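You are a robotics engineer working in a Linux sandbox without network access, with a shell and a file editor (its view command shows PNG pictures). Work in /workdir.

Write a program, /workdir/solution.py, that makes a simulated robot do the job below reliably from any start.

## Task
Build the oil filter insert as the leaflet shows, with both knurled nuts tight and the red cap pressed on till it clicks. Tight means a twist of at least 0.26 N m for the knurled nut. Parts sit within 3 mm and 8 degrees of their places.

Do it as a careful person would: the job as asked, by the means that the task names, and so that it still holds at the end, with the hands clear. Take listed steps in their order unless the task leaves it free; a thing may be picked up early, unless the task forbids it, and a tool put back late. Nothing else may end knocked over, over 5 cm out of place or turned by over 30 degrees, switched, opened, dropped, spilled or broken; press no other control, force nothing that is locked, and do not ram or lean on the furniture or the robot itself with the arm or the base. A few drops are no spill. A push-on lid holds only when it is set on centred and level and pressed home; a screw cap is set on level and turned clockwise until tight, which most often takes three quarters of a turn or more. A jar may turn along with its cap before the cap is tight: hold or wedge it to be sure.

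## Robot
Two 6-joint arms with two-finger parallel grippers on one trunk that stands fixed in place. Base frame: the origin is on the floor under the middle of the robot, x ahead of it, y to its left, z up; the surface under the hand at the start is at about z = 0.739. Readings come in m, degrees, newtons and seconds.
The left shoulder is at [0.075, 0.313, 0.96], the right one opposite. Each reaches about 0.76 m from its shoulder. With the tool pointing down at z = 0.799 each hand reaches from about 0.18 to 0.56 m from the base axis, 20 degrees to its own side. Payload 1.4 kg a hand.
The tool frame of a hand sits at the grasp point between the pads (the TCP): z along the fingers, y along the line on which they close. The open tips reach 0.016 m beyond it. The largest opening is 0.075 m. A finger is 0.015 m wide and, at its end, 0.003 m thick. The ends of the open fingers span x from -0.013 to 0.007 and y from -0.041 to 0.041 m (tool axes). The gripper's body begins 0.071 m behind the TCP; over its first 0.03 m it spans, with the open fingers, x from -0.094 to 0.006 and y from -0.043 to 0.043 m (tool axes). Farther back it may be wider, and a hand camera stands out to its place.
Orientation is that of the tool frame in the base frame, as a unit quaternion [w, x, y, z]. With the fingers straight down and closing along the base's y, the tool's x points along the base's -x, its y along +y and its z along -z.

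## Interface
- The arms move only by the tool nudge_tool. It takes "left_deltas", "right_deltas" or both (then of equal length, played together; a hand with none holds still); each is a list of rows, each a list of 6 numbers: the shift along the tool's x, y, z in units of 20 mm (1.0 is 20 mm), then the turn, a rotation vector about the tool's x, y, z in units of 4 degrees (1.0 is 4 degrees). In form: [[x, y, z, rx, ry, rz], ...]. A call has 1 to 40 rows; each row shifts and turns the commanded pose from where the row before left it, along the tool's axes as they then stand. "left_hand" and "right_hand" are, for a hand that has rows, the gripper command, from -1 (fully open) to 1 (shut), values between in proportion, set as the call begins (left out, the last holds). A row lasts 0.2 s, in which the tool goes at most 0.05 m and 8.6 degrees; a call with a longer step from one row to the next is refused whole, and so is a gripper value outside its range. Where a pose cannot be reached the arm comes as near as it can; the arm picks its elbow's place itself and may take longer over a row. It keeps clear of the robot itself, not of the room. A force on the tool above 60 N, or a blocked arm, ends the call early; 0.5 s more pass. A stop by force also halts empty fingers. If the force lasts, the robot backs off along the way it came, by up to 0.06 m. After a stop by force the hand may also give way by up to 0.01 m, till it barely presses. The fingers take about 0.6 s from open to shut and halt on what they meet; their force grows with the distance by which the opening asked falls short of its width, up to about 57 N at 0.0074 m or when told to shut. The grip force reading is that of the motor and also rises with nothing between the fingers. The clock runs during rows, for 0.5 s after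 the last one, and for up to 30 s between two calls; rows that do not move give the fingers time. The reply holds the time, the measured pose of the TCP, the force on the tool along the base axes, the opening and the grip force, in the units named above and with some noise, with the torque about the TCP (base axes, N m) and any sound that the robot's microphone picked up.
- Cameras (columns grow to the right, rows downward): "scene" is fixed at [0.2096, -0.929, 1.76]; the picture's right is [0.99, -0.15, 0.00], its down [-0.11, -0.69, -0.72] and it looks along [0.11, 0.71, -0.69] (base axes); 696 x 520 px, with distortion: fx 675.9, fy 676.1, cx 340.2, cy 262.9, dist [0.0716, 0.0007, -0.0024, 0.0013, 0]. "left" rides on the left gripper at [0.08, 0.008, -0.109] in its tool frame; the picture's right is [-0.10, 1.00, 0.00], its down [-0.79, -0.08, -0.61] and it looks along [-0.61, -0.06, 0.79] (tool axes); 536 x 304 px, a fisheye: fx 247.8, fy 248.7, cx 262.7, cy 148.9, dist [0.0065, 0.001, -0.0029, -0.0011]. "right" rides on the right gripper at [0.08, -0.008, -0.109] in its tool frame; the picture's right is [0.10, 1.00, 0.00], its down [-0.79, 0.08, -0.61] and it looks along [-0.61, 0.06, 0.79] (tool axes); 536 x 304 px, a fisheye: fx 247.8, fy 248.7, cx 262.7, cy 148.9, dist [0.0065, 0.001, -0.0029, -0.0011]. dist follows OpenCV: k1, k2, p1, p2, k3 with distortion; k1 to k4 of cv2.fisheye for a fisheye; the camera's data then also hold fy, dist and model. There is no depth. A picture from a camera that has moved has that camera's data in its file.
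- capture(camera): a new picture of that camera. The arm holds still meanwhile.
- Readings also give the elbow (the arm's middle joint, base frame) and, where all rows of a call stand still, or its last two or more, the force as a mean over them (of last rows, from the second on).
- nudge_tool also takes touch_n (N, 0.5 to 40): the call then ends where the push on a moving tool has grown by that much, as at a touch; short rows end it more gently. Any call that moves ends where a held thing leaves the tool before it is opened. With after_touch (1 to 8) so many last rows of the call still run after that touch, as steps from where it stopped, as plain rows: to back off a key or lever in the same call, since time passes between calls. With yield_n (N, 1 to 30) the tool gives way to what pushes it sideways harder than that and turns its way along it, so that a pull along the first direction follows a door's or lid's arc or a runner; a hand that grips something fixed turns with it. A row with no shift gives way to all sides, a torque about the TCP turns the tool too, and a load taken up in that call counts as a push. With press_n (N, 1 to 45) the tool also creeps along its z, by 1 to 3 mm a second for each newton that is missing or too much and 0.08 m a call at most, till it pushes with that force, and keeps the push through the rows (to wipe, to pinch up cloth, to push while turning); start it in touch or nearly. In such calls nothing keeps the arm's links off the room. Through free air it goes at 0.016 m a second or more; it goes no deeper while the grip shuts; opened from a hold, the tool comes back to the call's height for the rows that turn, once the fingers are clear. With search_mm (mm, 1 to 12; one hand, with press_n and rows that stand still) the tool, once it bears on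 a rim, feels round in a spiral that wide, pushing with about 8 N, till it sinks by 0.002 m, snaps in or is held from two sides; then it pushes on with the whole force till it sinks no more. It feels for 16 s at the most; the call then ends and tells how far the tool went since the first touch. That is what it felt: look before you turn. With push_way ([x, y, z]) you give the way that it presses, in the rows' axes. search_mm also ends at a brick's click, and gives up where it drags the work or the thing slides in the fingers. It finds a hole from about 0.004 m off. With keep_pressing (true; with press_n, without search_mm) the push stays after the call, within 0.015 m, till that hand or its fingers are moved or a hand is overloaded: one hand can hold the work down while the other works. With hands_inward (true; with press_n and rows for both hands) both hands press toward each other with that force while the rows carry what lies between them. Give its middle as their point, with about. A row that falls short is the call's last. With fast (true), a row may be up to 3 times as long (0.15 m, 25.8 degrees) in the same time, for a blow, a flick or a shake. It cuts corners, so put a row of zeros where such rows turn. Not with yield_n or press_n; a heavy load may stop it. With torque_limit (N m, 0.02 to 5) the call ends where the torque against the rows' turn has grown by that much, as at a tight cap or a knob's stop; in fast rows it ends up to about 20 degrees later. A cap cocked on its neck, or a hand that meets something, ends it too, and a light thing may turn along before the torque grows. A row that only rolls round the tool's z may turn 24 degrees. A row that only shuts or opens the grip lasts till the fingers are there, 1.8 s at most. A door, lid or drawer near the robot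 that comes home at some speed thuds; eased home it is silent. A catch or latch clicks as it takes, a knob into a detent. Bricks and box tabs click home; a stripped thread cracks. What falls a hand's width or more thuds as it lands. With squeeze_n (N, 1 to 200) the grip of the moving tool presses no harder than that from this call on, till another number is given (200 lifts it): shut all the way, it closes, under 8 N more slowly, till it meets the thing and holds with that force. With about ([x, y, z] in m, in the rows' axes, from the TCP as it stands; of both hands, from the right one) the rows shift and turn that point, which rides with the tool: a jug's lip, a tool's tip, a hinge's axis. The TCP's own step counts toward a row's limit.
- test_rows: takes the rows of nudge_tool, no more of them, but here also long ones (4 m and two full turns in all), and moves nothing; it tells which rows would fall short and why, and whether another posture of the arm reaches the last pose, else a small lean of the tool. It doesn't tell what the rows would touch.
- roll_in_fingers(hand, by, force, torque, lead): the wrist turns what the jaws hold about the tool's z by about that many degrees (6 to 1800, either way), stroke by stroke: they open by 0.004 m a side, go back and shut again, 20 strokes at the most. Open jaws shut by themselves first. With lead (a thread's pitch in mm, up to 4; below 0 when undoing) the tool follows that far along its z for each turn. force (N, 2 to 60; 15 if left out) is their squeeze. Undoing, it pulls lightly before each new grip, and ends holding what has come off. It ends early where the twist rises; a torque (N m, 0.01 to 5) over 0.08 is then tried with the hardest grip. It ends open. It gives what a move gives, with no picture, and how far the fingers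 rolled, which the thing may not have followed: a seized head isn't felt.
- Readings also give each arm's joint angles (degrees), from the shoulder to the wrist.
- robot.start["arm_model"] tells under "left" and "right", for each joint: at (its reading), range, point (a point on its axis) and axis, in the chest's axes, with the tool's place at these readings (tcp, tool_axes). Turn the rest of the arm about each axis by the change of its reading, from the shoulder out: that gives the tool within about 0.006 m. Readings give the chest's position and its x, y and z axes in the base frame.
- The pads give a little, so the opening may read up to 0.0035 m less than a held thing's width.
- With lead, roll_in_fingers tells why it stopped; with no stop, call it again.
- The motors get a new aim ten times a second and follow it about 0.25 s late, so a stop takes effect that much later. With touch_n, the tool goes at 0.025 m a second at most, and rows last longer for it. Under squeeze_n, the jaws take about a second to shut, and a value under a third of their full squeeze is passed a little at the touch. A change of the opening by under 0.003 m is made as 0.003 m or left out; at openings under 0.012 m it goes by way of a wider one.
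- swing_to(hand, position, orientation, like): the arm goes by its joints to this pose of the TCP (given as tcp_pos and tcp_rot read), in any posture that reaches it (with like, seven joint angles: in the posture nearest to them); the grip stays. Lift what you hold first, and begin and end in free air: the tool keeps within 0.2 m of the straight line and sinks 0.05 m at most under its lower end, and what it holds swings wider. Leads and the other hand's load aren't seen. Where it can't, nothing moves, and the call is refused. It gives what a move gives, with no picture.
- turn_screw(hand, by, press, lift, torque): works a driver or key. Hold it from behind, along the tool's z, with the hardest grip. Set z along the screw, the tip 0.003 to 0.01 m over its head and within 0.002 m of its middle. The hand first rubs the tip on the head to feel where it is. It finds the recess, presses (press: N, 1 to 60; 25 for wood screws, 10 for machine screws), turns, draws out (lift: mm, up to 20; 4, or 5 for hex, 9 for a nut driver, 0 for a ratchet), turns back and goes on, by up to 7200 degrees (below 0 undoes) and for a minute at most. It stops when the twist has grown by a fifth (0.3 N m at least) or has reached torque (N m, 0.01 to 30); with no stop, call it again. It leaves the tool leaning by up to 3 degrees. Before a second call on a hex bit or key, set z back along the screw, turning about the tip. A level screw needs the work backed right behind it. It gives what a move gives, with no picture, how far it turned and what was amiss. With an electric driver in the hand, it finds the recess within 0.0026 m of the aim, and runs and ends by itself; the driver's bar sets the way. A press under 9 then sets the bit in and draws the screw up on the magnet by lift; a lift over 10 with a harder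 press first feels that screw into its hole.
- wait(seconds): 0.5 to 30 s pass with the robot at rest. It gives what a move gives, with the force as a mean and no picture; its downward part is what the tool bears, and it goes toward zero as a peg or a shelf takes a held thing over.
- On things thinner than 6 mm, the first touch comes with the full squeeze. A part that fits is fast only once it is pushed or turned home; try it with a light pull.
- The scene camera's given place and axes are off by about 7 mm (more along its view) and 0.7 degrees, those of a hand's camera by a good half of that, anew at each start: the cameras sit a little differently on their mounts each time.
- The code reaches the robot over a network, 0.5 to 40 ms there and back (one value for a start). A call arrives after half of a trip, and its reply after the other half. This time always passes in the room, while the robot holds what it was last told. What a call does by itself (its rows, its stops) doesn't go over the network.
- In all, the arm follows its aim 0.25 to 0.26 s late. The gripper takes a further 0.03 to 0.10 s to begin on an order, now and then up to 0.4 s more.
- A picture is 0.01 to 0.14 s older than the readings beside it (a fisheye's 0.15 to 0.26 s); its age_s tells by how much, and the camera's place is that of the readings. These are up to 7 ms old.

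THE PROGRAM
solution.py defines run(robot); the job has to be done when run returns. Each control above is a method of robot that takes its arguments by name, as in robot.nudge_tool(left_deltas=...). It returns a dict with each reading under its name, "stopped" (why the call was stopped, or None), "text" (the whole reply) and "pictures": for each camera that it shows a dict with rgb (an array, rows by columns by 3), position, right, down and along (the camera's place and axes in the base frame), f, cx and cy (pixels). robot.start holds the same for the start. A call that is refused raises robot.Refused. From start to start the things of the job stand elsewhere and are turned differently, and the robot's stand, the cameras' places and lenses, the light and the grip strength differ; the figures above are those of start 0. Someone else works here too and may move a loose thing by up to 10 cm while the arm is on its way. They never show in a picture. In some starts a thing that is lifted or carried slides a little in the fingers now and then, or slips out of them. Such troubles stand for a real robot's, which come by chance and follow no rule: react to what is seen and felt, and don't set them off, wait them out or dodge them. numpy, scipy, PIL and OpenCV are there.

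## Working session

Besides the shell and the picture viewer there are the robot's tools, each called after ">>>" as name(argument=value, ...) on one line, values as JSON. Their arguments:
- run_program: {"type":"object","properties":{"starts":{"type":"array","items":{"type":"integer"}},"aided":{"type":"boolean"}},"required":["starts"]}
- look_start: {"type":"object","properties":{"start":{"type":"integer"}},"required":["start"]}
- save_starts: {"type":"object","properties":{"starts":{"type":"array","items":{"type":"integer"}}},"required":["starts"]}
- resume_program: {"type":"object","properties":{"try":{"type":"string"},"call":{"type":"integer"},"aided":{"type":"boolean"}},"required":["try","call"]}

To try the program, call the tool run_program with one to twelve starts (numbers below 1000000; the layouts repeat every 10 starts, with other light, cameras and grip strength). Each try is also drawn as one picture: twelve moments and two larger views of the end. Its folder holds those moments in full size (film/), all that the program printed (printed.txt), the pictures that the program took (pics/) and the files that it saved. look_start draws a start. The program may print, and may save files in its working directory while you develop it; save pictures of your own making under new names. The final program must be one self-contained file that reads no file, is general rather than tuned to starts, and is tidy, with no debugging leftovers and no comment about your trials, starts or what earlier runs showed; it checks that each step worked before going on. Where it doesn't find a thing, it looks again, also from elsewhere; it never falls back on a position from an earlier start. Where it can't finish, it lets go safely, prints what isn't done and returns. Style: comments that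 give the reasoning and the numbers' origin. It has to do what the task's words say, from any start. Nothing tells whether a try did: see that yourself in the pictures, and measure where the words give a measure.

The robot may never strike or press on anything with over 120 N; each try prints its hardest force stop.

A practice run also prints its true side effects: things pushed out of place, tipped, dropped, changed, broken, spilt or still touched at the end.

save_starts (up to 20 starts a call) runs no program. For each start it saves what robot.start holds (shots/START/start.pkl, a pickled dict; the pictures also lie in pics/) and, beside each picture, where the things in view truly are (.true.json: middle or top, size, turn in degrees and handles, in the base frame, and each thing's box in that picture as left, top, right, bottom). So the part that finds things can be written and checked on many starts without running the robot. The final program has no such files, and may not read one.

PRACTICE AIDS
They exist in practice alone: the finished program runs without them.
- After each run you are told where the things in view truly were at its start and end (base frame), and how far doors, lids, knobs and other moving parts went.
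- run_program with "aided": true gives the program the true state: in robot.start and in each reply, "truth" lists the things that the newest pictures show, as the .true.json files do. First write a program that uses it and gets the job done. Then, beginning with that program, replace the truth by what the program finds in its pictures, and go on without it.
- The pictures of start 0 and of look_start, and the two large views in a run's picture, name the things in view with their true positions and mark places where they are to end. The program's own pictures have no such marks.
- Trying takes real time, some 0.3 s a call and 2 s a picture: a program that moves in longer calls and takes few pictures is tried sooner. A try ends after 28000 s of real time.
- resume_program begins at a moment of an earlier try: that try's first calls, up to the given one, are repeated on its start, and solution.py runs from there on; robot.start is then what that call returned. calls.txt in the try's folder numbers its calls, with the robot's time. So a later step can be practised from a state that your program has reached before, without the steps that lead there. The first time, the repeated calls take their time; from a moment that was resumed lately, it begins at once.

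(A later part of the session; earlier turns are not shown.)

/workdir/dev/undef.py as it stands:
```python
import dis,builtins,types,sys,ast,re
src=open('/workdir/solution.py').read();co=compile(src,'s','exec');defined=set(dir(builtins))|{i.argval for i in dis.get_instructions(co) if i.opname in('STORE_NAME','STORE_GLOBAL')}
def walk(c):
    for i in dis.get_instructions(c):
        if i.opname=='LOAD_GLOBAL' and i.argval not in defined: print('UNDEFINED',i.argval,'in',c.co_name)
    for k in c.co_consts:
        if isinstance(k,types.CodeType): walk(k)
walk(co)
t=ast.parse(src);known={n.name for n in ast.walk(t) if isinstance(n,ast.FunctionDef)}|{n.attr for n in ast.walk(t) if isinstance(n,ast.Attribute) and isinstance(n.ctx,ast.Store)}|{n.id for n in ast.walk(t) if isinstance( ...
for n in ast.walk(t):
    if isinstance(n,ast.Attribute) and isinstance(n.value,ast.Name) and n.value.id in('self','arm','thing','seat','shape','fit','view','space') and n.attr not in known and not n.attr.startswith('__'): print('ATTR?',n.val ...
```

```bash
cd /workdir && ls && wc -l src/* && cat dev/main_a.py && cat dev/build.sh && cat tmp/resume.txt
```

```text
__pycache__
dev
pics
runs
shots
solution.py
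src
start0
tmp
   179 src/a_basics.py
   276 src/b_vision.py
   206 src/c_parts.py
    49 src/d_hand.py
   118 src/e_model.py
   209 src/f_arm.py
   118 src/g_space.py
    92 src/h_a_search.py
   375 src/h_bench.py
    82 src/i_plan.py
   239 src/j_job.py
   168 src/k_job.py
  2111 total
PRESS=40
#!/bin/bash
# usage: build.sh [dev main]
cd /workdir; cat src/*.py > dev/lib.py; cp dev/lib.py solution.py
[ -n "$1" ] && cat dev/common.py dev/$1 >> solution.py
python3 -m py_compile solution.py && wc -l solution.py
python3 dev/undef.py
033_start37/tr880
```

```bash
cd /workdir && cat src/a_basics.py src/b_vision.py src/c_parts.py
```

```text
"""Builds the oil filter insert: bush, shaft, 8 candles, 2 tubes, top plate, 2 nuts, gear, cap.

The arms' readings are several degrees off, so each arm first calibrates itself on the drilled
base, which is bolted to the bench. All later work is done in the base's frame, here "the world":
origin on the bench under the middle of the base, y along the line of the two tie rods, z up.
Parts are found and measured by laying their known outlines on the edges in the pictures.
The base is too far off for a hand that points straight down, so every grasp leans; a small
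planner chooses the hand, its lean and its heading for reach and clearance.
Lengths are in metres and angles in radians, unless a name or a comment says otherwise.
"""
import collections
import contextlib
import functools
import itertools

import cv2
import numpy as np
from scipy.ndimage import gaussian_filter1d, maximum_filter
from scipy.spatial import ConvexHull
from scipy.spatial.distance import cdist
from scipy.spatial.transform import Rotation

MM = 1e-3
DEG = np.pi / 180
EX, EY, EZ = np.eye(3)
norm = np.linalg.norm


class Trouble(Exception):
    """A step did not work out."""


# ---------------------------------------------------------------- geometry
# A pose is a 4 x 4 matrix; most helpers also take stacks of them.

def unit(v):
    return v / (norm(v, axis=-1, keepdims=True) + 1e-12)


def turn(axis, angle):
    """Rotation matrices about coordinate axis 0, 1 or 2."""
    angle = np.asarray(angle, float)
    i, j = (axis + 1) % 3, (axis + 2) % 3
    R = np.zeros(angle.shape + (3, 3))
    R[..., axis, axis] = 1
    R[..., i, i] = R[..., j, j] = np.cos(angle)
    R[..., j, i] = np.sin(angle)
    R[..., i, j] = -np.sin(angle)
    return R


def rot_exp(v):
    return cv2.Rodrigues(np.array(v, float))[0]


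def rot_log(R):
    return Rotation.from_matrix(R).as_rotvec()


def pose(p=(0, 0, 0), R=np.eye(3)):
    p, R = np.asarray(p, float), np.asarray(R, float)
    T = np.zeros(np.broadcast_shapes(p.shape[:-1], R.shape[:-2]) + (4, 4))
    T[..., :3, :3], T[..., :3, 3], T[..., 3, 3] = R, p, 1
    return T


def inv(T):
    R = np.swapaxes(T[..., :3, :3], -1, -2)
    return pose(-(R @ T[..., :3, 3:])[..., 0], R)


def apply(T, P):
    """Points P (n x 3) carried by each pose of T."""
    return np.asarray(P, float) @ np.swapaxes(T[..., :3, :3], -1, -2) + T[..., None, :3, 3]


def point(T, p):
    return T[..., :3, :3] @ np.asarray(p, float) + T[..., :3, 3]


def shifted(T, d):
    return pose(T[..., :3, 3] + d, T[..., :3, :3])


def moved(T, d):
    """T shifted by d[:3] and turned about its own origin by the rotation vector d[3:]."""
    return pose(T[:3, 3] + d[:3], rot_exp(d[3:]) @ T[:3, :3])


def offset(A, B):
    """The d for which moved(B, d) is A."""
    return np.r_[A[:3, 3] - B[:3, 3], rot_log(A[:3, :3] @ B[:3, :3].T)]


def upright(p, yaw=0.0):
    return pose(p, turn(2, yaw))


def yaw_of(T):
    return np.arctan2(T[..., 1, 0], T[..., 0, 0])


def lean_of(T):
    return np.arccos(np.clip(T[..., 2, 2], -1, 1))


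def wrap(angle, period=2 * np.pi):
    return (angle + period / 2) % period - period / 2


def ring(radius, count, z=0.0, phase=0.0):
    a = phase + np.arange(count) * 2 * np.pi / count
    return np.c_[radius * np.cos(a), radius * np.sin(a), np.full(count, z)]


def grid(*axes):
    return np.stack(np.meshgrid(*axes, indexing="ij"), -1).reshape(-1, len(axes))


def attitude(heading, lean):
    """Tool axes with a level closing line and the fingers leaning from down toward heading."""
    return turn(2, heading) @ turn(1, np.pi - np.asarray(lean))


# ---------------------------------------------------------------- arm kinematics
# Link lengths and joint ranges are those of robot.start["arm_model"], with the right arm's
# signs. Poses here are relative to the point where the first axis meets the shoulder's level.

SHOULDER, UPPER_ARM, WRIST = 0.02, 0.264, 0.074
FOREARM, TOOL = np.array([-0.06, 0, 0.245]), np.array([0.044, 0, 0.1663])
JOINT_LOW = np.array([-148, -88, 2, -88, 2, -118]) * DEG
JOINT_HIGH = np.array([148, 118, 175, 88, 178, 118]) * DEG


def chain(q):
    """The tool's pose, and a point on each joint's axis and its direction."""
    R1 = turn(2, q[..., 0])
    R2 = R1 @ turn(1, q[..., 1])
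    R3 = R2 @ turn(1, q[..., 2])
    R4 = R3 @ turn(1, q[..., 3])
    R = R4 @ turn(0, q[..., 4] - np.pi / 2) @ turn(2, q[..., 5])
    shoulder = R1[..., 0] * SHOULDER
    elbow = shoulder + R2[..., 2] * UPPER_ARM
    wrist = elbow + R3 @ FOREARM
    hub = wrist + R4[..., 2] * WRIST
    points = np.stack([0 * hub, shoulder, elbow, wrist, hub, hub], -2)
    axes = np.stack([R1[..., 2], R1[..., 1], R1[..., 1], R1[..., 1], R4[..., 0], R[..., 2]], -2)
    return pose(hub + R @ TOOL, R), points, axes


def joints_for(T):
    """Joint angles with the elbow up; a pose out of reach gives a straight elbow."""
    hub = T[..., :3, 3] - T[..., :3, :3] @ TOOL
    q1 = np.arctan2(hub[..., 1], hub[..., 0])
    M = turn(2, -q1) @ T[..., :3, :3]
    pitch = np.arctan2(M[..., 0, 2], M[..., 2, 2]) % (2 * np.pi)
    q5 = np.arccos(np.clip(M[..., 1, 2], -1, 1))
    N = turn(0, np.pi / 2 - q5) @ turn(1, -pitch) @ M
    x = np.hypot(hub[..., 0], hub[..., 1]) - SHOULDER - WRIST * np.sin(pitch)
    z = hub[..., 2] - WRIST * np.cos(pitch)
    a, b = UPPER_ARM, norm(FOREARM)
    bend = np.arccos(np.clip((x * x + z * z - a * a - b * b) / (2 * a * b), -1, 1))
    q2 = np.arctan2(x, z) - np.arctan2(b * np.sin(bend), a + b * np.cos(bend))
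    q3 = bend + np.arctan2(-FOREARM[0], FOREARM[2])
    return np.stack([q1, q2, q3, pitch - q2 - q3, q5, np.arctan2(N[..., 1, 0], N[..., 0, 0])], -1)


def motion_per_joint(points, axes, at):
    """6 x 6: shift of the point at, and turn, for a unit turn of each joint."""
    return np.c_[np.cross(axes, at - points), axes].T


def sag_levers(q):
    """For the three pitch joints: how far out from each the weight behind it hangs."""
    T, points, axes = chain(q)
    weight = points[..., 4, :] + 0.06 * T[..., :3, 2]
    levers = np.cross(axes[..., 1:4, :], weight[..., None, :] - points[..., 1:4, :])
    return -levers[..., 2]


# ---------------------------------------------------------------- pictures

def sample(image, uv):
    """Bilinear reading of an image at any array of pixel positions."""
    flat = uv.reshape(-1, 2).astype(np.float32)
    rows = np.zeros((-(-max(len(flat), 1) // 512) * 512, 2), np.float32)
    rows[:len(flat)] = flat
    out = cv2.remap(image, rows.reshape(-1, 512, 2), None, cv2.INTER_LINEAR,
                    borderMode=cv2.BORDER_REPLICATE)
    return out.reshape((-1,) + image.shape[2:])[:len(flat)].reshape(uv.shape[:-1] + image.shape[2:])


def given_pose(picture):
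    U, _, V = np.linalg.svd(np.array([picture["right"], picture["down"], picture["along"]]).T)
    return pose(picture["position"], U @ V)


class View:
    """A picture with its camera's pose T, and the convex pieces of the hand that block it."""

    def __init__(self, picture, T, blockers=()):
        self.picture, self.T, self.blockers = picture, T, blockers
        self.focus = np.array([picture["f"], picture["fy"]])
        self.middle = np.array([picture["cx"], picture["cy"]])
        self.dist = np.array(picture["dist"])
        self.size = np.array(picture["rgb"].shape[1::-1])

    @property
    @functools.lru_cache(6)
    def light(self):
        """Blur spreads light, not grey values: only in linear light does an edge stay in place."""
        return cv2.LUT(np.asarray(self.picture["rgb"], np.uint8), np.float32(np.linspace(0, 1, 256) ** 2.2))

    @property
    def eye(self):
        return self.T[:3, 3]

    def pixels(self, P):
        """Where points show, by the fisheye model of OpenCV."""
        X = (P - self.eye) @ self.T[:3, :3]
        r = np.hypot(X[..., 0], X[..., 1]) + 1e-12
        t = np.arctan2(r, X[..., 2])
        s, k = np.minimum(t * t, 2.0), self.dist
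        xy = X[..., :2] * (t * (1 + s * (k[0] + s * (k[1] + s * (k[2] + s * k[3])))) / r)[..., None]
        return xy * self.focus + self.middle

    def pixel_rates(self, P):
        """Pixels of the points, and how they move per metre (n x 2 x 3)."""
        uv = self.pixels(P)
        return uv, np.stack([(self.pixels(P + 1e-5 * e) - uv) * 1e5 for e in np.eye(3)], -1)

    def framed(self, uv, border=2.0):
        inside = ((uv > border) & (uv < self.size - 1 - border)).all(-1)
        return inside & (norm(uv - self.size / 2, axis=-1) < self.size[0] / 2 - border)  # black corners

    @functools.lru_cache(6)
    def slopes(self):
        """Relative change of each colour per pixel, across and down."""
        soft = cv2.GaussianBlur(self.light, (0, 0), 0.8)
        level = cv2.GaussianBlur(self.light, (0, 0), 1.5) + DARKNESS
        return [cv2.Sobel(soft, -1, *d, scale=1 / 8) / level for d in ((1, 0), (0, 1))]

    def sees(self, P, columns=()):
        """Which points are in the picture and not behind the hand or one of the columns."""
        seen = self.framed(self.pixels(P))
        P = P[seen]
        way = self.eye - P
        free = ~pierces(P, way, np.reshape(columns, (-1, 8))).any(1)
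        for planes in self.blockers:
            planes = planes @ inv(self.T)
            start, rate = planes[:, :3] @ P.T + planes[:, 3:], planes[:, :3] @ way.T
            cut = -start / np.where(abs(rate) < 1e-9, 1e-9, rate)
            enter = np.where(rate <= -1e-9, cut, 0).max(0, initial=0)
            free &= enter >= np.where(rate > -1e-9, cut, 1).min(0, initial=1)
        seen[seen] = free
        return seen


DARKNESS = 0.012  # linear light below which a picture is mostly grain


def pierces(P, way, columns):
    """Whether the stretch from P to P + way runs through each column (foot, axis, height, radius)."""
    foot, axis, height, radius = columns[:, :3], columns[:, 3:6], columns[:, 6], columns[:, 7]
    z, dz = P @ axis.T - (foot * axis).sum(1), way @ axis.T
    dz = np.where(abs(dz) < 1e-9, 1e-9, dz)
    a = (way * way).sum(1, keepdims=True) - dz * dz + 1e-12
    b = (P * way).sum(1, keepdims=True) - way @ foot.T - z * dz
    square = b * b - a * (cdist(P, foot, "sqeuclidean") - z * z - radius ** 2)
    root = np.sqrt(np.maximum(square, 0))
    enter = np.maximum(np.maximum((-b - root) / a, np.minimum(-z / dz, (height - z) / dz)), 0)
    leave = np.minimum(np.minimum((-b + root) / a, np.maximum(-z / dz, (height - z) / dz)), 1)
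    return (square > 0) & (enter < leave)


# An outline is an array with a row for each point on an edge: its place (3), the edge's
# direction (3), the direction out of the thing (3), and whether it is brighter outside (1),
# darker (-1) or may be either (0).

def circle_edge(radius, z, centre=(0, 0), brighter=0, pitch=2 * MM):
    out = ring(1.0, int(np.clip(2 * np.pi * radius / pitch, 12, 90)))
    return np.c_[out * radius + [*centre, z], np.cross(EZ, out), out, np.full(len(out), brighter)]


def line_edge(a, b, out, brighter=0, pitch=2.5 * MM):
    a, b = np.asarray(a, float), np.asarray(b, float)
    count = int(np.clip(norm(b - a) / pitch, 2, 30))
    t = (np.arange(count)[:, None] + 0.5) / count
    return np.c_[a + t * (b - a), np.tile(np.r_[unit(b - a), out, brighter], (count, 1))]


def box_edge(half, z, brighter=0, pitch=2.5 * MM):
    corners = np.array([[1, 1, 0], [-1, 1, 0], [-1, -1, 0], [1, -1, 0], [1, 1, 0]]) * [*half, 0] + z * EZ
    return np.vstack([line_edge(a, b, np.cross(unit(b - a), EZ), brighter, pitch)
                      for a, b in zip(corners, corners[1:])])


def carried(T, outline):
    R = T[:3, :3].T
    return np.c_[apply(T, outline[:, :3]), outline[:, 3:6] @ R, outline[:, 6:9] @ R, outline[:, 9]]


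def carry_columns(T, columns):
    return np.c_[apply(T, columns[:, :3]), columns[:, 3:6] @ T[:3, :3].T, columns[:, 6:]]


def across(view, outline):
    """Pixels of an outline, its outward normals in the picture, and the pixels' rates."""
    uv, rates = view.pixel_rates(outline[:, :3])
    along = unit((rates @ outline[:, 3:6, None])[..., 0])
    normal = np.c_[-along[:, 1], along[:, 0]]
    outward = ((rates @ outline[:, 6:9, None])[..., 0] * normal).sum(1)
    return uv, normal * np.where(outward < 0, -1, 1)[:, None], rates


def find_edges(view, outline, window):
    """How many pixels outside of each outline point the picture's edge lies, how surely (0 to 1),
    and how many pixels the point moves that way per metre."""
    uv, normal, rates = across(view, outline)
    steps = np.arange(-window - 3, window + 3.01, 0.5)
    line = uv[:, None] + normal[:, None] * steps[:, None]
    beside = (normal[:, ::-1] * [1, -1])[:, None] * 0.8
    profile = sample(view.light, np.array([line - beside, line, line + beside])).mean(0)
    level = profile.mean(1, keepdims=True)
    level = (level + level.mean(2, keepdims=True)) / 2 + DARKNESS
    slope = 2 * gaussian_filter1d(profile / level, 1.5, axis=1, order=1)
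    size = np.sqrt((slope ** 2).mean(2))
    peak = (size[:, 1:-1] > size[:, :-2]) & (size[:, 1:-1] >= size[:, 2:])
    peak &= (slope.mean(2)[:, 1:-1] * outline[:, 9:] >= 0) & (abs(steps[1:-1]) <= window)
    # A step of a tenth in brightness gives 0.04 a pixel, which is just above grain and wood figure.
    sure = size[:, 1:-1] ** 2 / (size[:, 1:-1] ** 2 + 0.05 ** 2) * peak
    best = (sure * size[:, 1:-1] ** 0.5 * np.exp(-(steps[1:-1] / window) ** 2)).argmax(1)
    row = np.arange(len(uv))
    a, b, c = (size[row, best + k] for k in range(3))
    found = steps[best + 1] + 0.25 * np.clip((a - c) / np.minimum(a - 2 * b + c, -1e-9), -2, 2)
    return found, sure[row, best], (normal[:, :, None] * rates).sum(1)


def edge_strength(view, uv, normal, brighter):
    """0 to 1: how clear an edge with this normal the picture has at each pixel position."""
    gx, gy = (sample(s, uv) for s in view.slopes())
    nx, ny = normal[..., :1].astype(np.float32), normal[..., 1:].astype(np.float32)
    slope, cross = gx * nx + gy * ny, gy * nx - gx * ny
    size = np.maximum((slope ** 2 - 2 * cross ** 2).mean(-1), 0)
    return size / (size + 0.07 ** 2) * (slope.mean(-1) * brighter >= 0) * view.framed(uv)


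def best_pose(views, outline_of, T, poses):
    """The one of the poses, all near T, at which the outline meets the most edges, and their share."""
    total, count = np.zeros(len(poses)), 0
    for view in views:
        outline = outline_of(view, T)
        outline = outline[::len(outline) // 120 + 1]
        if len(outline):
            _, normal, _ = across(view, outline)
            uv = view.pixels(apply(poses @ inv(T), outline[:, :3]))
            total += edge_strength(view, uv, normal, outline[:, 9]).sum(1)
            count += len(outline)
    return poses[total.argmax()] if count else T, total.max() / max(count, 1)


class Fit:
    """Lays an outline on the edges in the views, starting at the pose start.

    outline_of(view, T) gives the visible outline; prior is the inverse covariance (6 x 6) of the
    pose about expected. Afterwards T is the pose, support the share of the outline that has an
    edge within a pixel, and H and g are the normal equations of the pictures alone at T.
< truncated lines 368-407 >
...alls on the same spot in all of them. An edge is kept as a
    complex number with twice its normal's angle, so that it adds up whichever side is brighter.
    """
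    STEP, BLOCK = 1.25 * MM, 4  # a pixel covers 1.4 mm of the bench from 0.35 m

    def __init__(self, views, low, high, z, columns=()):
        axes = [np.arange(a, b, self.STEP * self.BLOCK) for a, b in zip(low, high)]
        self.corner = np.array(low) - self.STEP * (self.BLOCK - 1) / 2
        spots = grid(*axes, [z])
        fine = lambda a: cv2.resize(a.reshape(*map(len, axes), -1).astype(np.float32), None,
                                    fx=self.BLOCK, fy=self.BLOCK)
        self.edges, self.colour, total = 0j, 0.0, 0.5  # a spot that only one view shows counts for less
        for view in views:
            way = view.eye - spots
            weight = fine(view.sees(spots, columns) * np.clip(way[:, 2] * 0.4 ** 3 / norm(way, axis=1) ** 4, 0, 2))
            flat = np.log(cv2.GaussianBlur(sample(view.light, fine(view.pixels(spots))), (0, 0), 0.6) + DARKNESS)
            slope = (cv2.Scharr(flat, -1, 0, 1) + 1j * cv2.Scharr(flat, -1, 1, 0)) / 32
            edge = (slope * slope).mean(2)
            self.edges += weight * edge / (abs(edge) + 0.08 ** 2)
            self.colour += weight[..., None] * flat
            total += weight
        self.edges /= total
        self.colour /= total[..., None]

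    def mean_at(self, field, points, weights=1.0):
        """For each cell, the weighted mean of a field at these points about it."""
        cells = np.round(points[:, :2] / self.STEP).astype(int)
        reach = abs(cells).max()
        stencil = np.zeros((2 * reach + 1, 2 * reach + 1), np.float32)
        np.add.at(stencil, tuple(reach + cells.T), weights / len(cells))
        return cv2.filter2D(np.float32(field), -1, stencil, borderType=cv2.BORDER_CONSTANT)

    def edges_met(self, outline):
        normals = (outline[:, 6] + 1j * outline[:, 7]) ** 2
        return self.mean_at(self.edges.real, outline, normals.real) + self.mean_at(self.edges.imag, outline, normals.imag)

    def painted(self, spots, hue):
        return self.mean_at(np.clip(self.colour @ hue, 0, 1), spots)

    def peaks(self, score_of, yaws, count, apart):
        """The upright poses that score best; score_of(T) scores all cells for the turn T."""
        best, best_yaw = np.zeros((2, *self.edges.shape))
        for yaw in yaws:
            score = score_of(upright((0, 0, 0), yaw))
            best_yaw[score > best] = yaw
            best = np.maximum(best, score)
        cells = np.argwhere(best == maximum_filter(best, 2 * int(apart / self.STEP) + 1))
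        cells = cells[np.argsort(-best[tuple(cells.T)])[:count]]
        return [upright([*(self.corner + cell * self.STEP), 0], best_yaw[tuple(cell)]) for cell in cells]


# ---------------------------------------------------------------- the kit
# For clearance, what stands on the bench is a set of posts: upright boxes with rounded corners,
# as rows of x, y, yaw, half length, half width, rounding radius and top.

def post(centre, radius, top, half=(0, 0), yaw=0.0):
    return np.array([[centre[0], centre[1], yaw, *half, radius, top]])


def ball_row(a, b, radius, count):
    return np.c_[np.linspace(a, b, count), np.full(count, radius)]


class Shape:
    """A part that is round about its z axis, measured in mm from its lowest point.

    sections are (from z, to z, radius there, radius here), circles are (z, radius) of the rims and
    colour borders that show, bores are (z, radius) of dark holes; more is any further outline.
    face is the height of the edges by which it is searched for, holds are the heights at which
    the fingers may take it, with their tips above floor, period is the turn after which it looks
    and fits the same, tilts are the angles of its axis at which it can rest on a flat top, and
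    warm are the sections of brass, bronze or red plastic.
    """

    def __init__(self, name, sections, circles=(), bores=(), more=(), sides=None,
                 face=0, holds=(), floor=0, period=0, tilts=(0,), warm=(), paint=None, close_up=None):
        self.name, self.face, self.holds, self.period = name, face * MM, np.array(holds) * MM, period * DEG
        self.sections, self.floor, self.paint = np.array(sections, float) * MM, floor * MM, paint
        self.sides = self.sections if sides is None else self.sections[list(sides)]
        self.height, self.radius = self.sections[:, 1].max(), self.sections[:, 2:].max()
        edges = [circle_edge(r * MM, z * MM) for z, r in circles]
        edges += [circle_edge(r * MM, z * MM, brighter=1) for z, r in bores]
        self.edges = np.vstack(edges + list(more) + [np.zeros((0, 10))])
        self.close_up = self.edges if close_up is None else np.vstack(close_up)
        self.balls = np.vstack([self.section_balls(*section) for section in self.sections])
        self.rests = [self.resting(tilt * DEG) for tilt in tilts]
        self.rim = self.rim_points(warm)

    def rim_points(self, warm):
        """Opposite pairs of points on the silhouette: z, radius, angle from its side toward its top
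        end, and 1 where the part is warmer in colour than the bench, or -1."""
        rows = []
        for k, (low, high, r0, r1) in enumerate(self.sections):
            count, warmth = int((high - low) / min(18 * MM, self.height / 3) + 0.75), 1 if k in warm else -1
            rows += [(low + t * (high - low), r0 + t * (r1 - r0), angle, warmth)
                     for t in (np.arange(count) + 0.5) / count for angle in (0, np.pi)]
        for angle in np.linspace(0, np.pi, 3 if self.height > 4 * self.radius else 5)[1:-1]:
            rows += [(0, self.sections[0, 2], angle - np.pi, warmth), (self.height, r1, angle, warmth)]
        return np.array(rows)

    def resting(self, tilt):
        """The pose with that tilt in which the middle is over the origin and the lowest point at 0."""
        lowest = (self.sections[:, :2] * np.cos(tilt) - self.sections[:, 2:] * np.sin(tilt)).min()
        return pose([-self.height / 2 * np.sin(tilt), 0, -lowest], turn(1, tilt))

    @staticmethod
    def section_balls(low, high, *radii):
        radius, half = max(radii), (high - low) / 2
        if half >= radius:
            return ball_row((low + radius) * EZ, (high - radius) * EZ, radius, int(2 * half / radius))
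        half = max(half, 3 * MM)
        centres = np.vstack([ring(r, int(r / (2 * MM)) + 3, low + half)
                             for r in np.arange(radius - half, 0, -16 * MM)] + [(low + half) * EZ])
        return np.c_[centres, np.full(len(centres), half)]

    def width_at(self, z):
        """What the pads, 8 mm to either side of z, close on."""
        low, high = self.sections[:, :2].T
        return 2 * self.sections[(low < z + 8 * MM) & (high > z - 8 * MM), 2:].max()

    def columns(self, T, grow=0.0):
        low, high, radius = self.sections[:, 0], self.sections[:, 1], self.sections[:, 2:]
        radius = radius.max(1) if grow >= 0 else radius.min(1)
        return np.c_[T[:3, 3] + np.outer(low - grow, T[:3, 2]), np.tile(T[:3, 2], (len(low), 1)),
                     high - low + 2 * grow, radius + grow]

    def posts(self, T):
        axis, rows = T[:3, 2], []
        level = norm(axis[:2])
        for low, high, *radii in self.sections:
            middle, half = point(T, (low + high) / 2 * EZ), (high - low) / 2
            top = middle[2] + half * abs(axis[2]) + max(radii) * level
            # Seen from above, a leaning cylinder is a box whose corners are the rounder the steeper it is.
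            corner = max(radii) * abs(axis[2])
            rows.append(post(middle, corner, top, (half * level, max(radii) - corner),
                             np.arctan2(axis[1], axis[0])))
        return np.vstack(rows)

    def outline(self, view, T, others=()):
        """The edges that show in the view with the thing at T among other columns."""
        eye = point(inv(T), view.eye)
        far, bearing = np.hypot(eye[0], eye[1]) + 1e-9, np.arctan2(eye[1], eye[0])
        edges = [self.close_up if norm(eye) < 0.27 else self.edges]
        for low, high, r0, r1 in self.sides:
            grazing = (r0 + (eye[2] - low) * (r1 - r0) / (high - low)) / far
            for side in (-1, 1) if abs(grazing) < 0.9 else ():
                out = turn(2, bearing + side * np.arccos(grazing))[:, 0]
                edges.append(line_edge(out * r0 + EZ * low, out * r1 + EZ * high, out))
        outline = carried(T, np.vstack(edges))
        hiding = np.vstack([self.columns(T, -0.15 * MM), np.reshape(others, (-1, 8))])
        return outline[view.sees(outline[:, :3], hiding)]

    def tint(self, views, T, others=()):
        """About 1 where the views show the shape's paint, if it has any, with the thing at T."""
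        if self.paint is None:
            return 1.0
        spots, hue = apply(T, self.paint[0]), self.paint[1]
        light = np.vstack([sample(v.light, v.pixels(spots))[v.sees(spots, others)] for v in views] + [np.ones(3)])
        return np.median(np.log(light + DARKNESS) @ hue)


class Block(Shape):
    """A rack: a box on the bench, with its half sides and its top in mm."""

    def __init__(self, name, half, top, period):
        self.half = np.array(half) * MM
        super().__init__(name, [(0, top, min(half), min(half))], more=[box_edge(self.half, top * MM)],
                         sides=[], face=top, period=period)

    def posts(self, T):
        return post(T[:3, 3], 0, self.height, self.half, yaw_of(T))


class Thing:
    """A shape at its pose T. It has to rise by depth to come free of what it sits in or on; on
    the way down, the close fit begins at the height mouth."""

    def __init__(self, shape, T, depth=0.0, mouth=None):
        self.shape, self.T, self.depth, self.mouth = shape, T, depth, depth if mouth is None else mouth

    @property
    def place(self):
        return self.T[:3, 3]

    @property
    def middle(self):
        return point(self.T, self.shape.height / 2 * EZ)


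def gear_teeth():
    """24 teeth between the radii of 23 and 27 mm; the first is 4.5 degrees from the square's axis."""
    angles = (15 * np.arange(24)[:, None] + 4.5 + [-4.7, -1.7, 1.7, 4.7]).ravel() * DEG
    corners = turn(2, angles)[:, :, 0] * np.tile([23, 27, 27, 23], 24)[:, None] * MM + 14 * MM * EZ
    along = unit(np.roll(corners, -1, 0) - corners)
    return np.c_[(np.roll(corners, -1, 0) + corners) / 2, along, np.cross(along, EZ), np.zeros(96)]


def square_edges(levels):
    """The edges of each face of a square post, given as (z, half side) in mm."""
    edges = []
    for (low, a), (high, b) in zip(levels, levels[1:]):
        corners = np.array([[a, -a, low], [a, a, low], [b, b, high], [b, -b, high]]) * MM
        out = unit(np.array([high - low, 0, a - b]))
        edges += [line_edge(corners[k - 1], corners[k], out, 0, 0.7 * MM) for k in range(3)]
    return np.vstack([carried(upright(0 * EZ, yaw * DEG), np.vstack(edges)) for yaw in range(0, 360, 90)])


# Weights for the logarithms of red, green and blue light. They give 1 for a pale red cap and for
# the plate's yellow rings, and about 0 for grey steel; wood and brass give about 0 with RED, too.
RED, YELLOW = np.array([1, -1.6, 0.6]) / 1.3, np.array([0.5, 0.5, -1]) / 1.1
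DISC_TOP, PLATE_TOP, CAP_LEVEL = 40 * MM, 146 * MM, 178 * MM
PITCH_RADIUS = 60 * MM
STATIONS = ring(PITCH_RADIUS, 10, phase=np.pi / 2)[:, :2]
ROD_PLACES, SOCKETS = STATIONS[[0, 5]], STATIONS[[1, 2, 3, 4, 6, 7, 8, 9]]
BASE = Shape("base", [(8, 40, 78, 78)], circles=[(40, 78)], bores=[(40, 12.5)], sides=[],
             more=[circle_edge(8.5 * MM, DISC_TOP, s, 1) for s in SOCKETS])
BASE_FOOT = Block("base", (90, 90), 8, 90)
ROD = Shape("rod", [(0, 116, 4, 4), (116, 122, 4, 2)], circles=[(122, 2)])
RACK = Block("candle rack", (52.7, 52.7), 24, 90)
HOLDER = Block("shaft holder", (26, 84), 32, 180)
BUSH = Shape("bush", [(0, 2, 10, 12), (2, 17, 12, 12), (17, 29, 18, 17.6)], sides=[1, 2],
             circles=[(2, 12), (17, 18), (29, 17.6)], bores=[(29, 8.4)], face=29, holds=[23], floor=17,
             tilts=[0, 180, 90, 68], warm=[0, 1, 2])
SHAFT = Shape("shaft", [(0, 26, 7, 7), (26, 32, 12, 12), (32, 106, 9, 9), (106, 138, 7, 7),
                        (138, 151, 6, 6), (151, 161, 2.5, 2.5)], sides=[0, 1, 2, 3],
              circles=[(26, 12), (32, 12), (106, 9), (138, 7)], holds=[70, 92, 122], period=90, tilts=[92.5])
SQUARE = square_edges([(1, 5), (12, 5), (15, 2.5)])  # the shaft's, from the level of the gear's foot
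CANDLE = Shape("candle", [(0, 16, 8, 8), (16, 24, 11, 11), (24, 108, 10.5, 10.5), (108, 116, 11, 11),
                          (116, 119, 7, 7), (119, 127, 7, 3)],
               circles=[(16, 11), (24, 11), (108, 11), (116, 11), (116, 7), (127, 3)], holds=[78, 98, 112],
               tilts=[90, 0], warm=[1, 3])
TUBE = Shape("tube", [(0, 100, 8, 8)], circles=[(0, 8), (100, 8)], bores=[(100, 5.2)],
             holds=[50, 70, 83, 94], tilts=[90, 0])
PLATE = Shape("top plate", [(0, 6, 75, 75), (6, 22, 17.5, 17.5)], circles=[(6, 75), (22, 17.5)],
              bores=[(22, 7.6)], sides=[1], face=6, holds=[15], floor=6, period=180,
              more=[circle_edge(7.6 * MM, 6 * MM, s) for s in SOCKETS]
              + [circle_edge(r * MM, 6 * MM, s) for s in ROD_PLACES for r in (4.6, 9.3)],
              paint=(np.vstack([ring(7 * MM, 6, 6 * MM) + [*s, 0] for s in ROD_PLACES]), YELLOW))
NUT = Shape("nut", [(0, 4, 10, 10), (4, 16, 12.8, 12.8)], circles=[(0, 10), (4, 12.8), (16, 12.8)],
            bores=[(16, 4.2)], sides=[1], face=16, holds=[9], tilts=[0, 180, 90], warm=[0, 1])
GEAR_HOLE = box_edge((5.7 * MM, 5.7 * MM), 14 * MM, 1, 0.8 * MM)
GEAR = Shape("gear", [(0, 14, 27, 27)], circles=[(14, 24)], sides=[], face=14, holds=[8], period=90,
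             more=[GEAR_HOLE], close_up=[GEAR_HOLE, gear_teeth()])
CAP = Shape("cap", [(0, 13, 9, 9), (13, 15, 9, 7)], circles=[(0, 9), (13, 9)], sides=[0], face=13, holds=[8],
            paint=(ring(5 * MM, 8, 15 * MM), RED), tilts=[0, 180, 90], warm=[0, 1])
STOWAGE = {  # what each rack holds: shape, where its foot is, and how deep it sits, in mm
    RACK: [(CANDLE, (x, y, 8), 16) for x in (-28, 28) for y in (-28, 28)],
    HOLDER: [(SHAFT, (0, 0, 6), 26), (TUBE, (0, -58, 32), 23), (TUBE, (0, 58, 32), 23)]}
WEIGHTS = {BUSH: 1.2, SHAFT: 2.4, CANDLE: 0.8, TUBE: 0.9, PLATE: 3.0, NUT: 0.5, GEAR: 1.9, CAP: 0.0}  # newtons
STEPS = [  # the leaflet's: shape, places (the far candles first), and foot, depth and mouth in mm
    (BUSH, [(0, 0)], 23, 17, 17), (SHAFT, [(0, 0)], 26, 26, 26),
    (CANDLE, SOCKETS[np.argsort(-SOCKETS[:, 0])], 24, 16, 16), (TUBE, ROD_PLACES, 40, 122, 122),
    (PLATE, [(0, 0)], 140, 47, 35), (NUT, ROD_PLACES, 152.3, 9.7, 9.7),
    (GEAR, [(0, 0)], 162.5, 24.5, 12), (CAP, [(0, 0)], CAP_LEVEL / MM, 9, 9)]
KIT = {RACK: 2, HOLDER: 1, **{shape: len(places) for shape, places, *_ in STEPS}}
```

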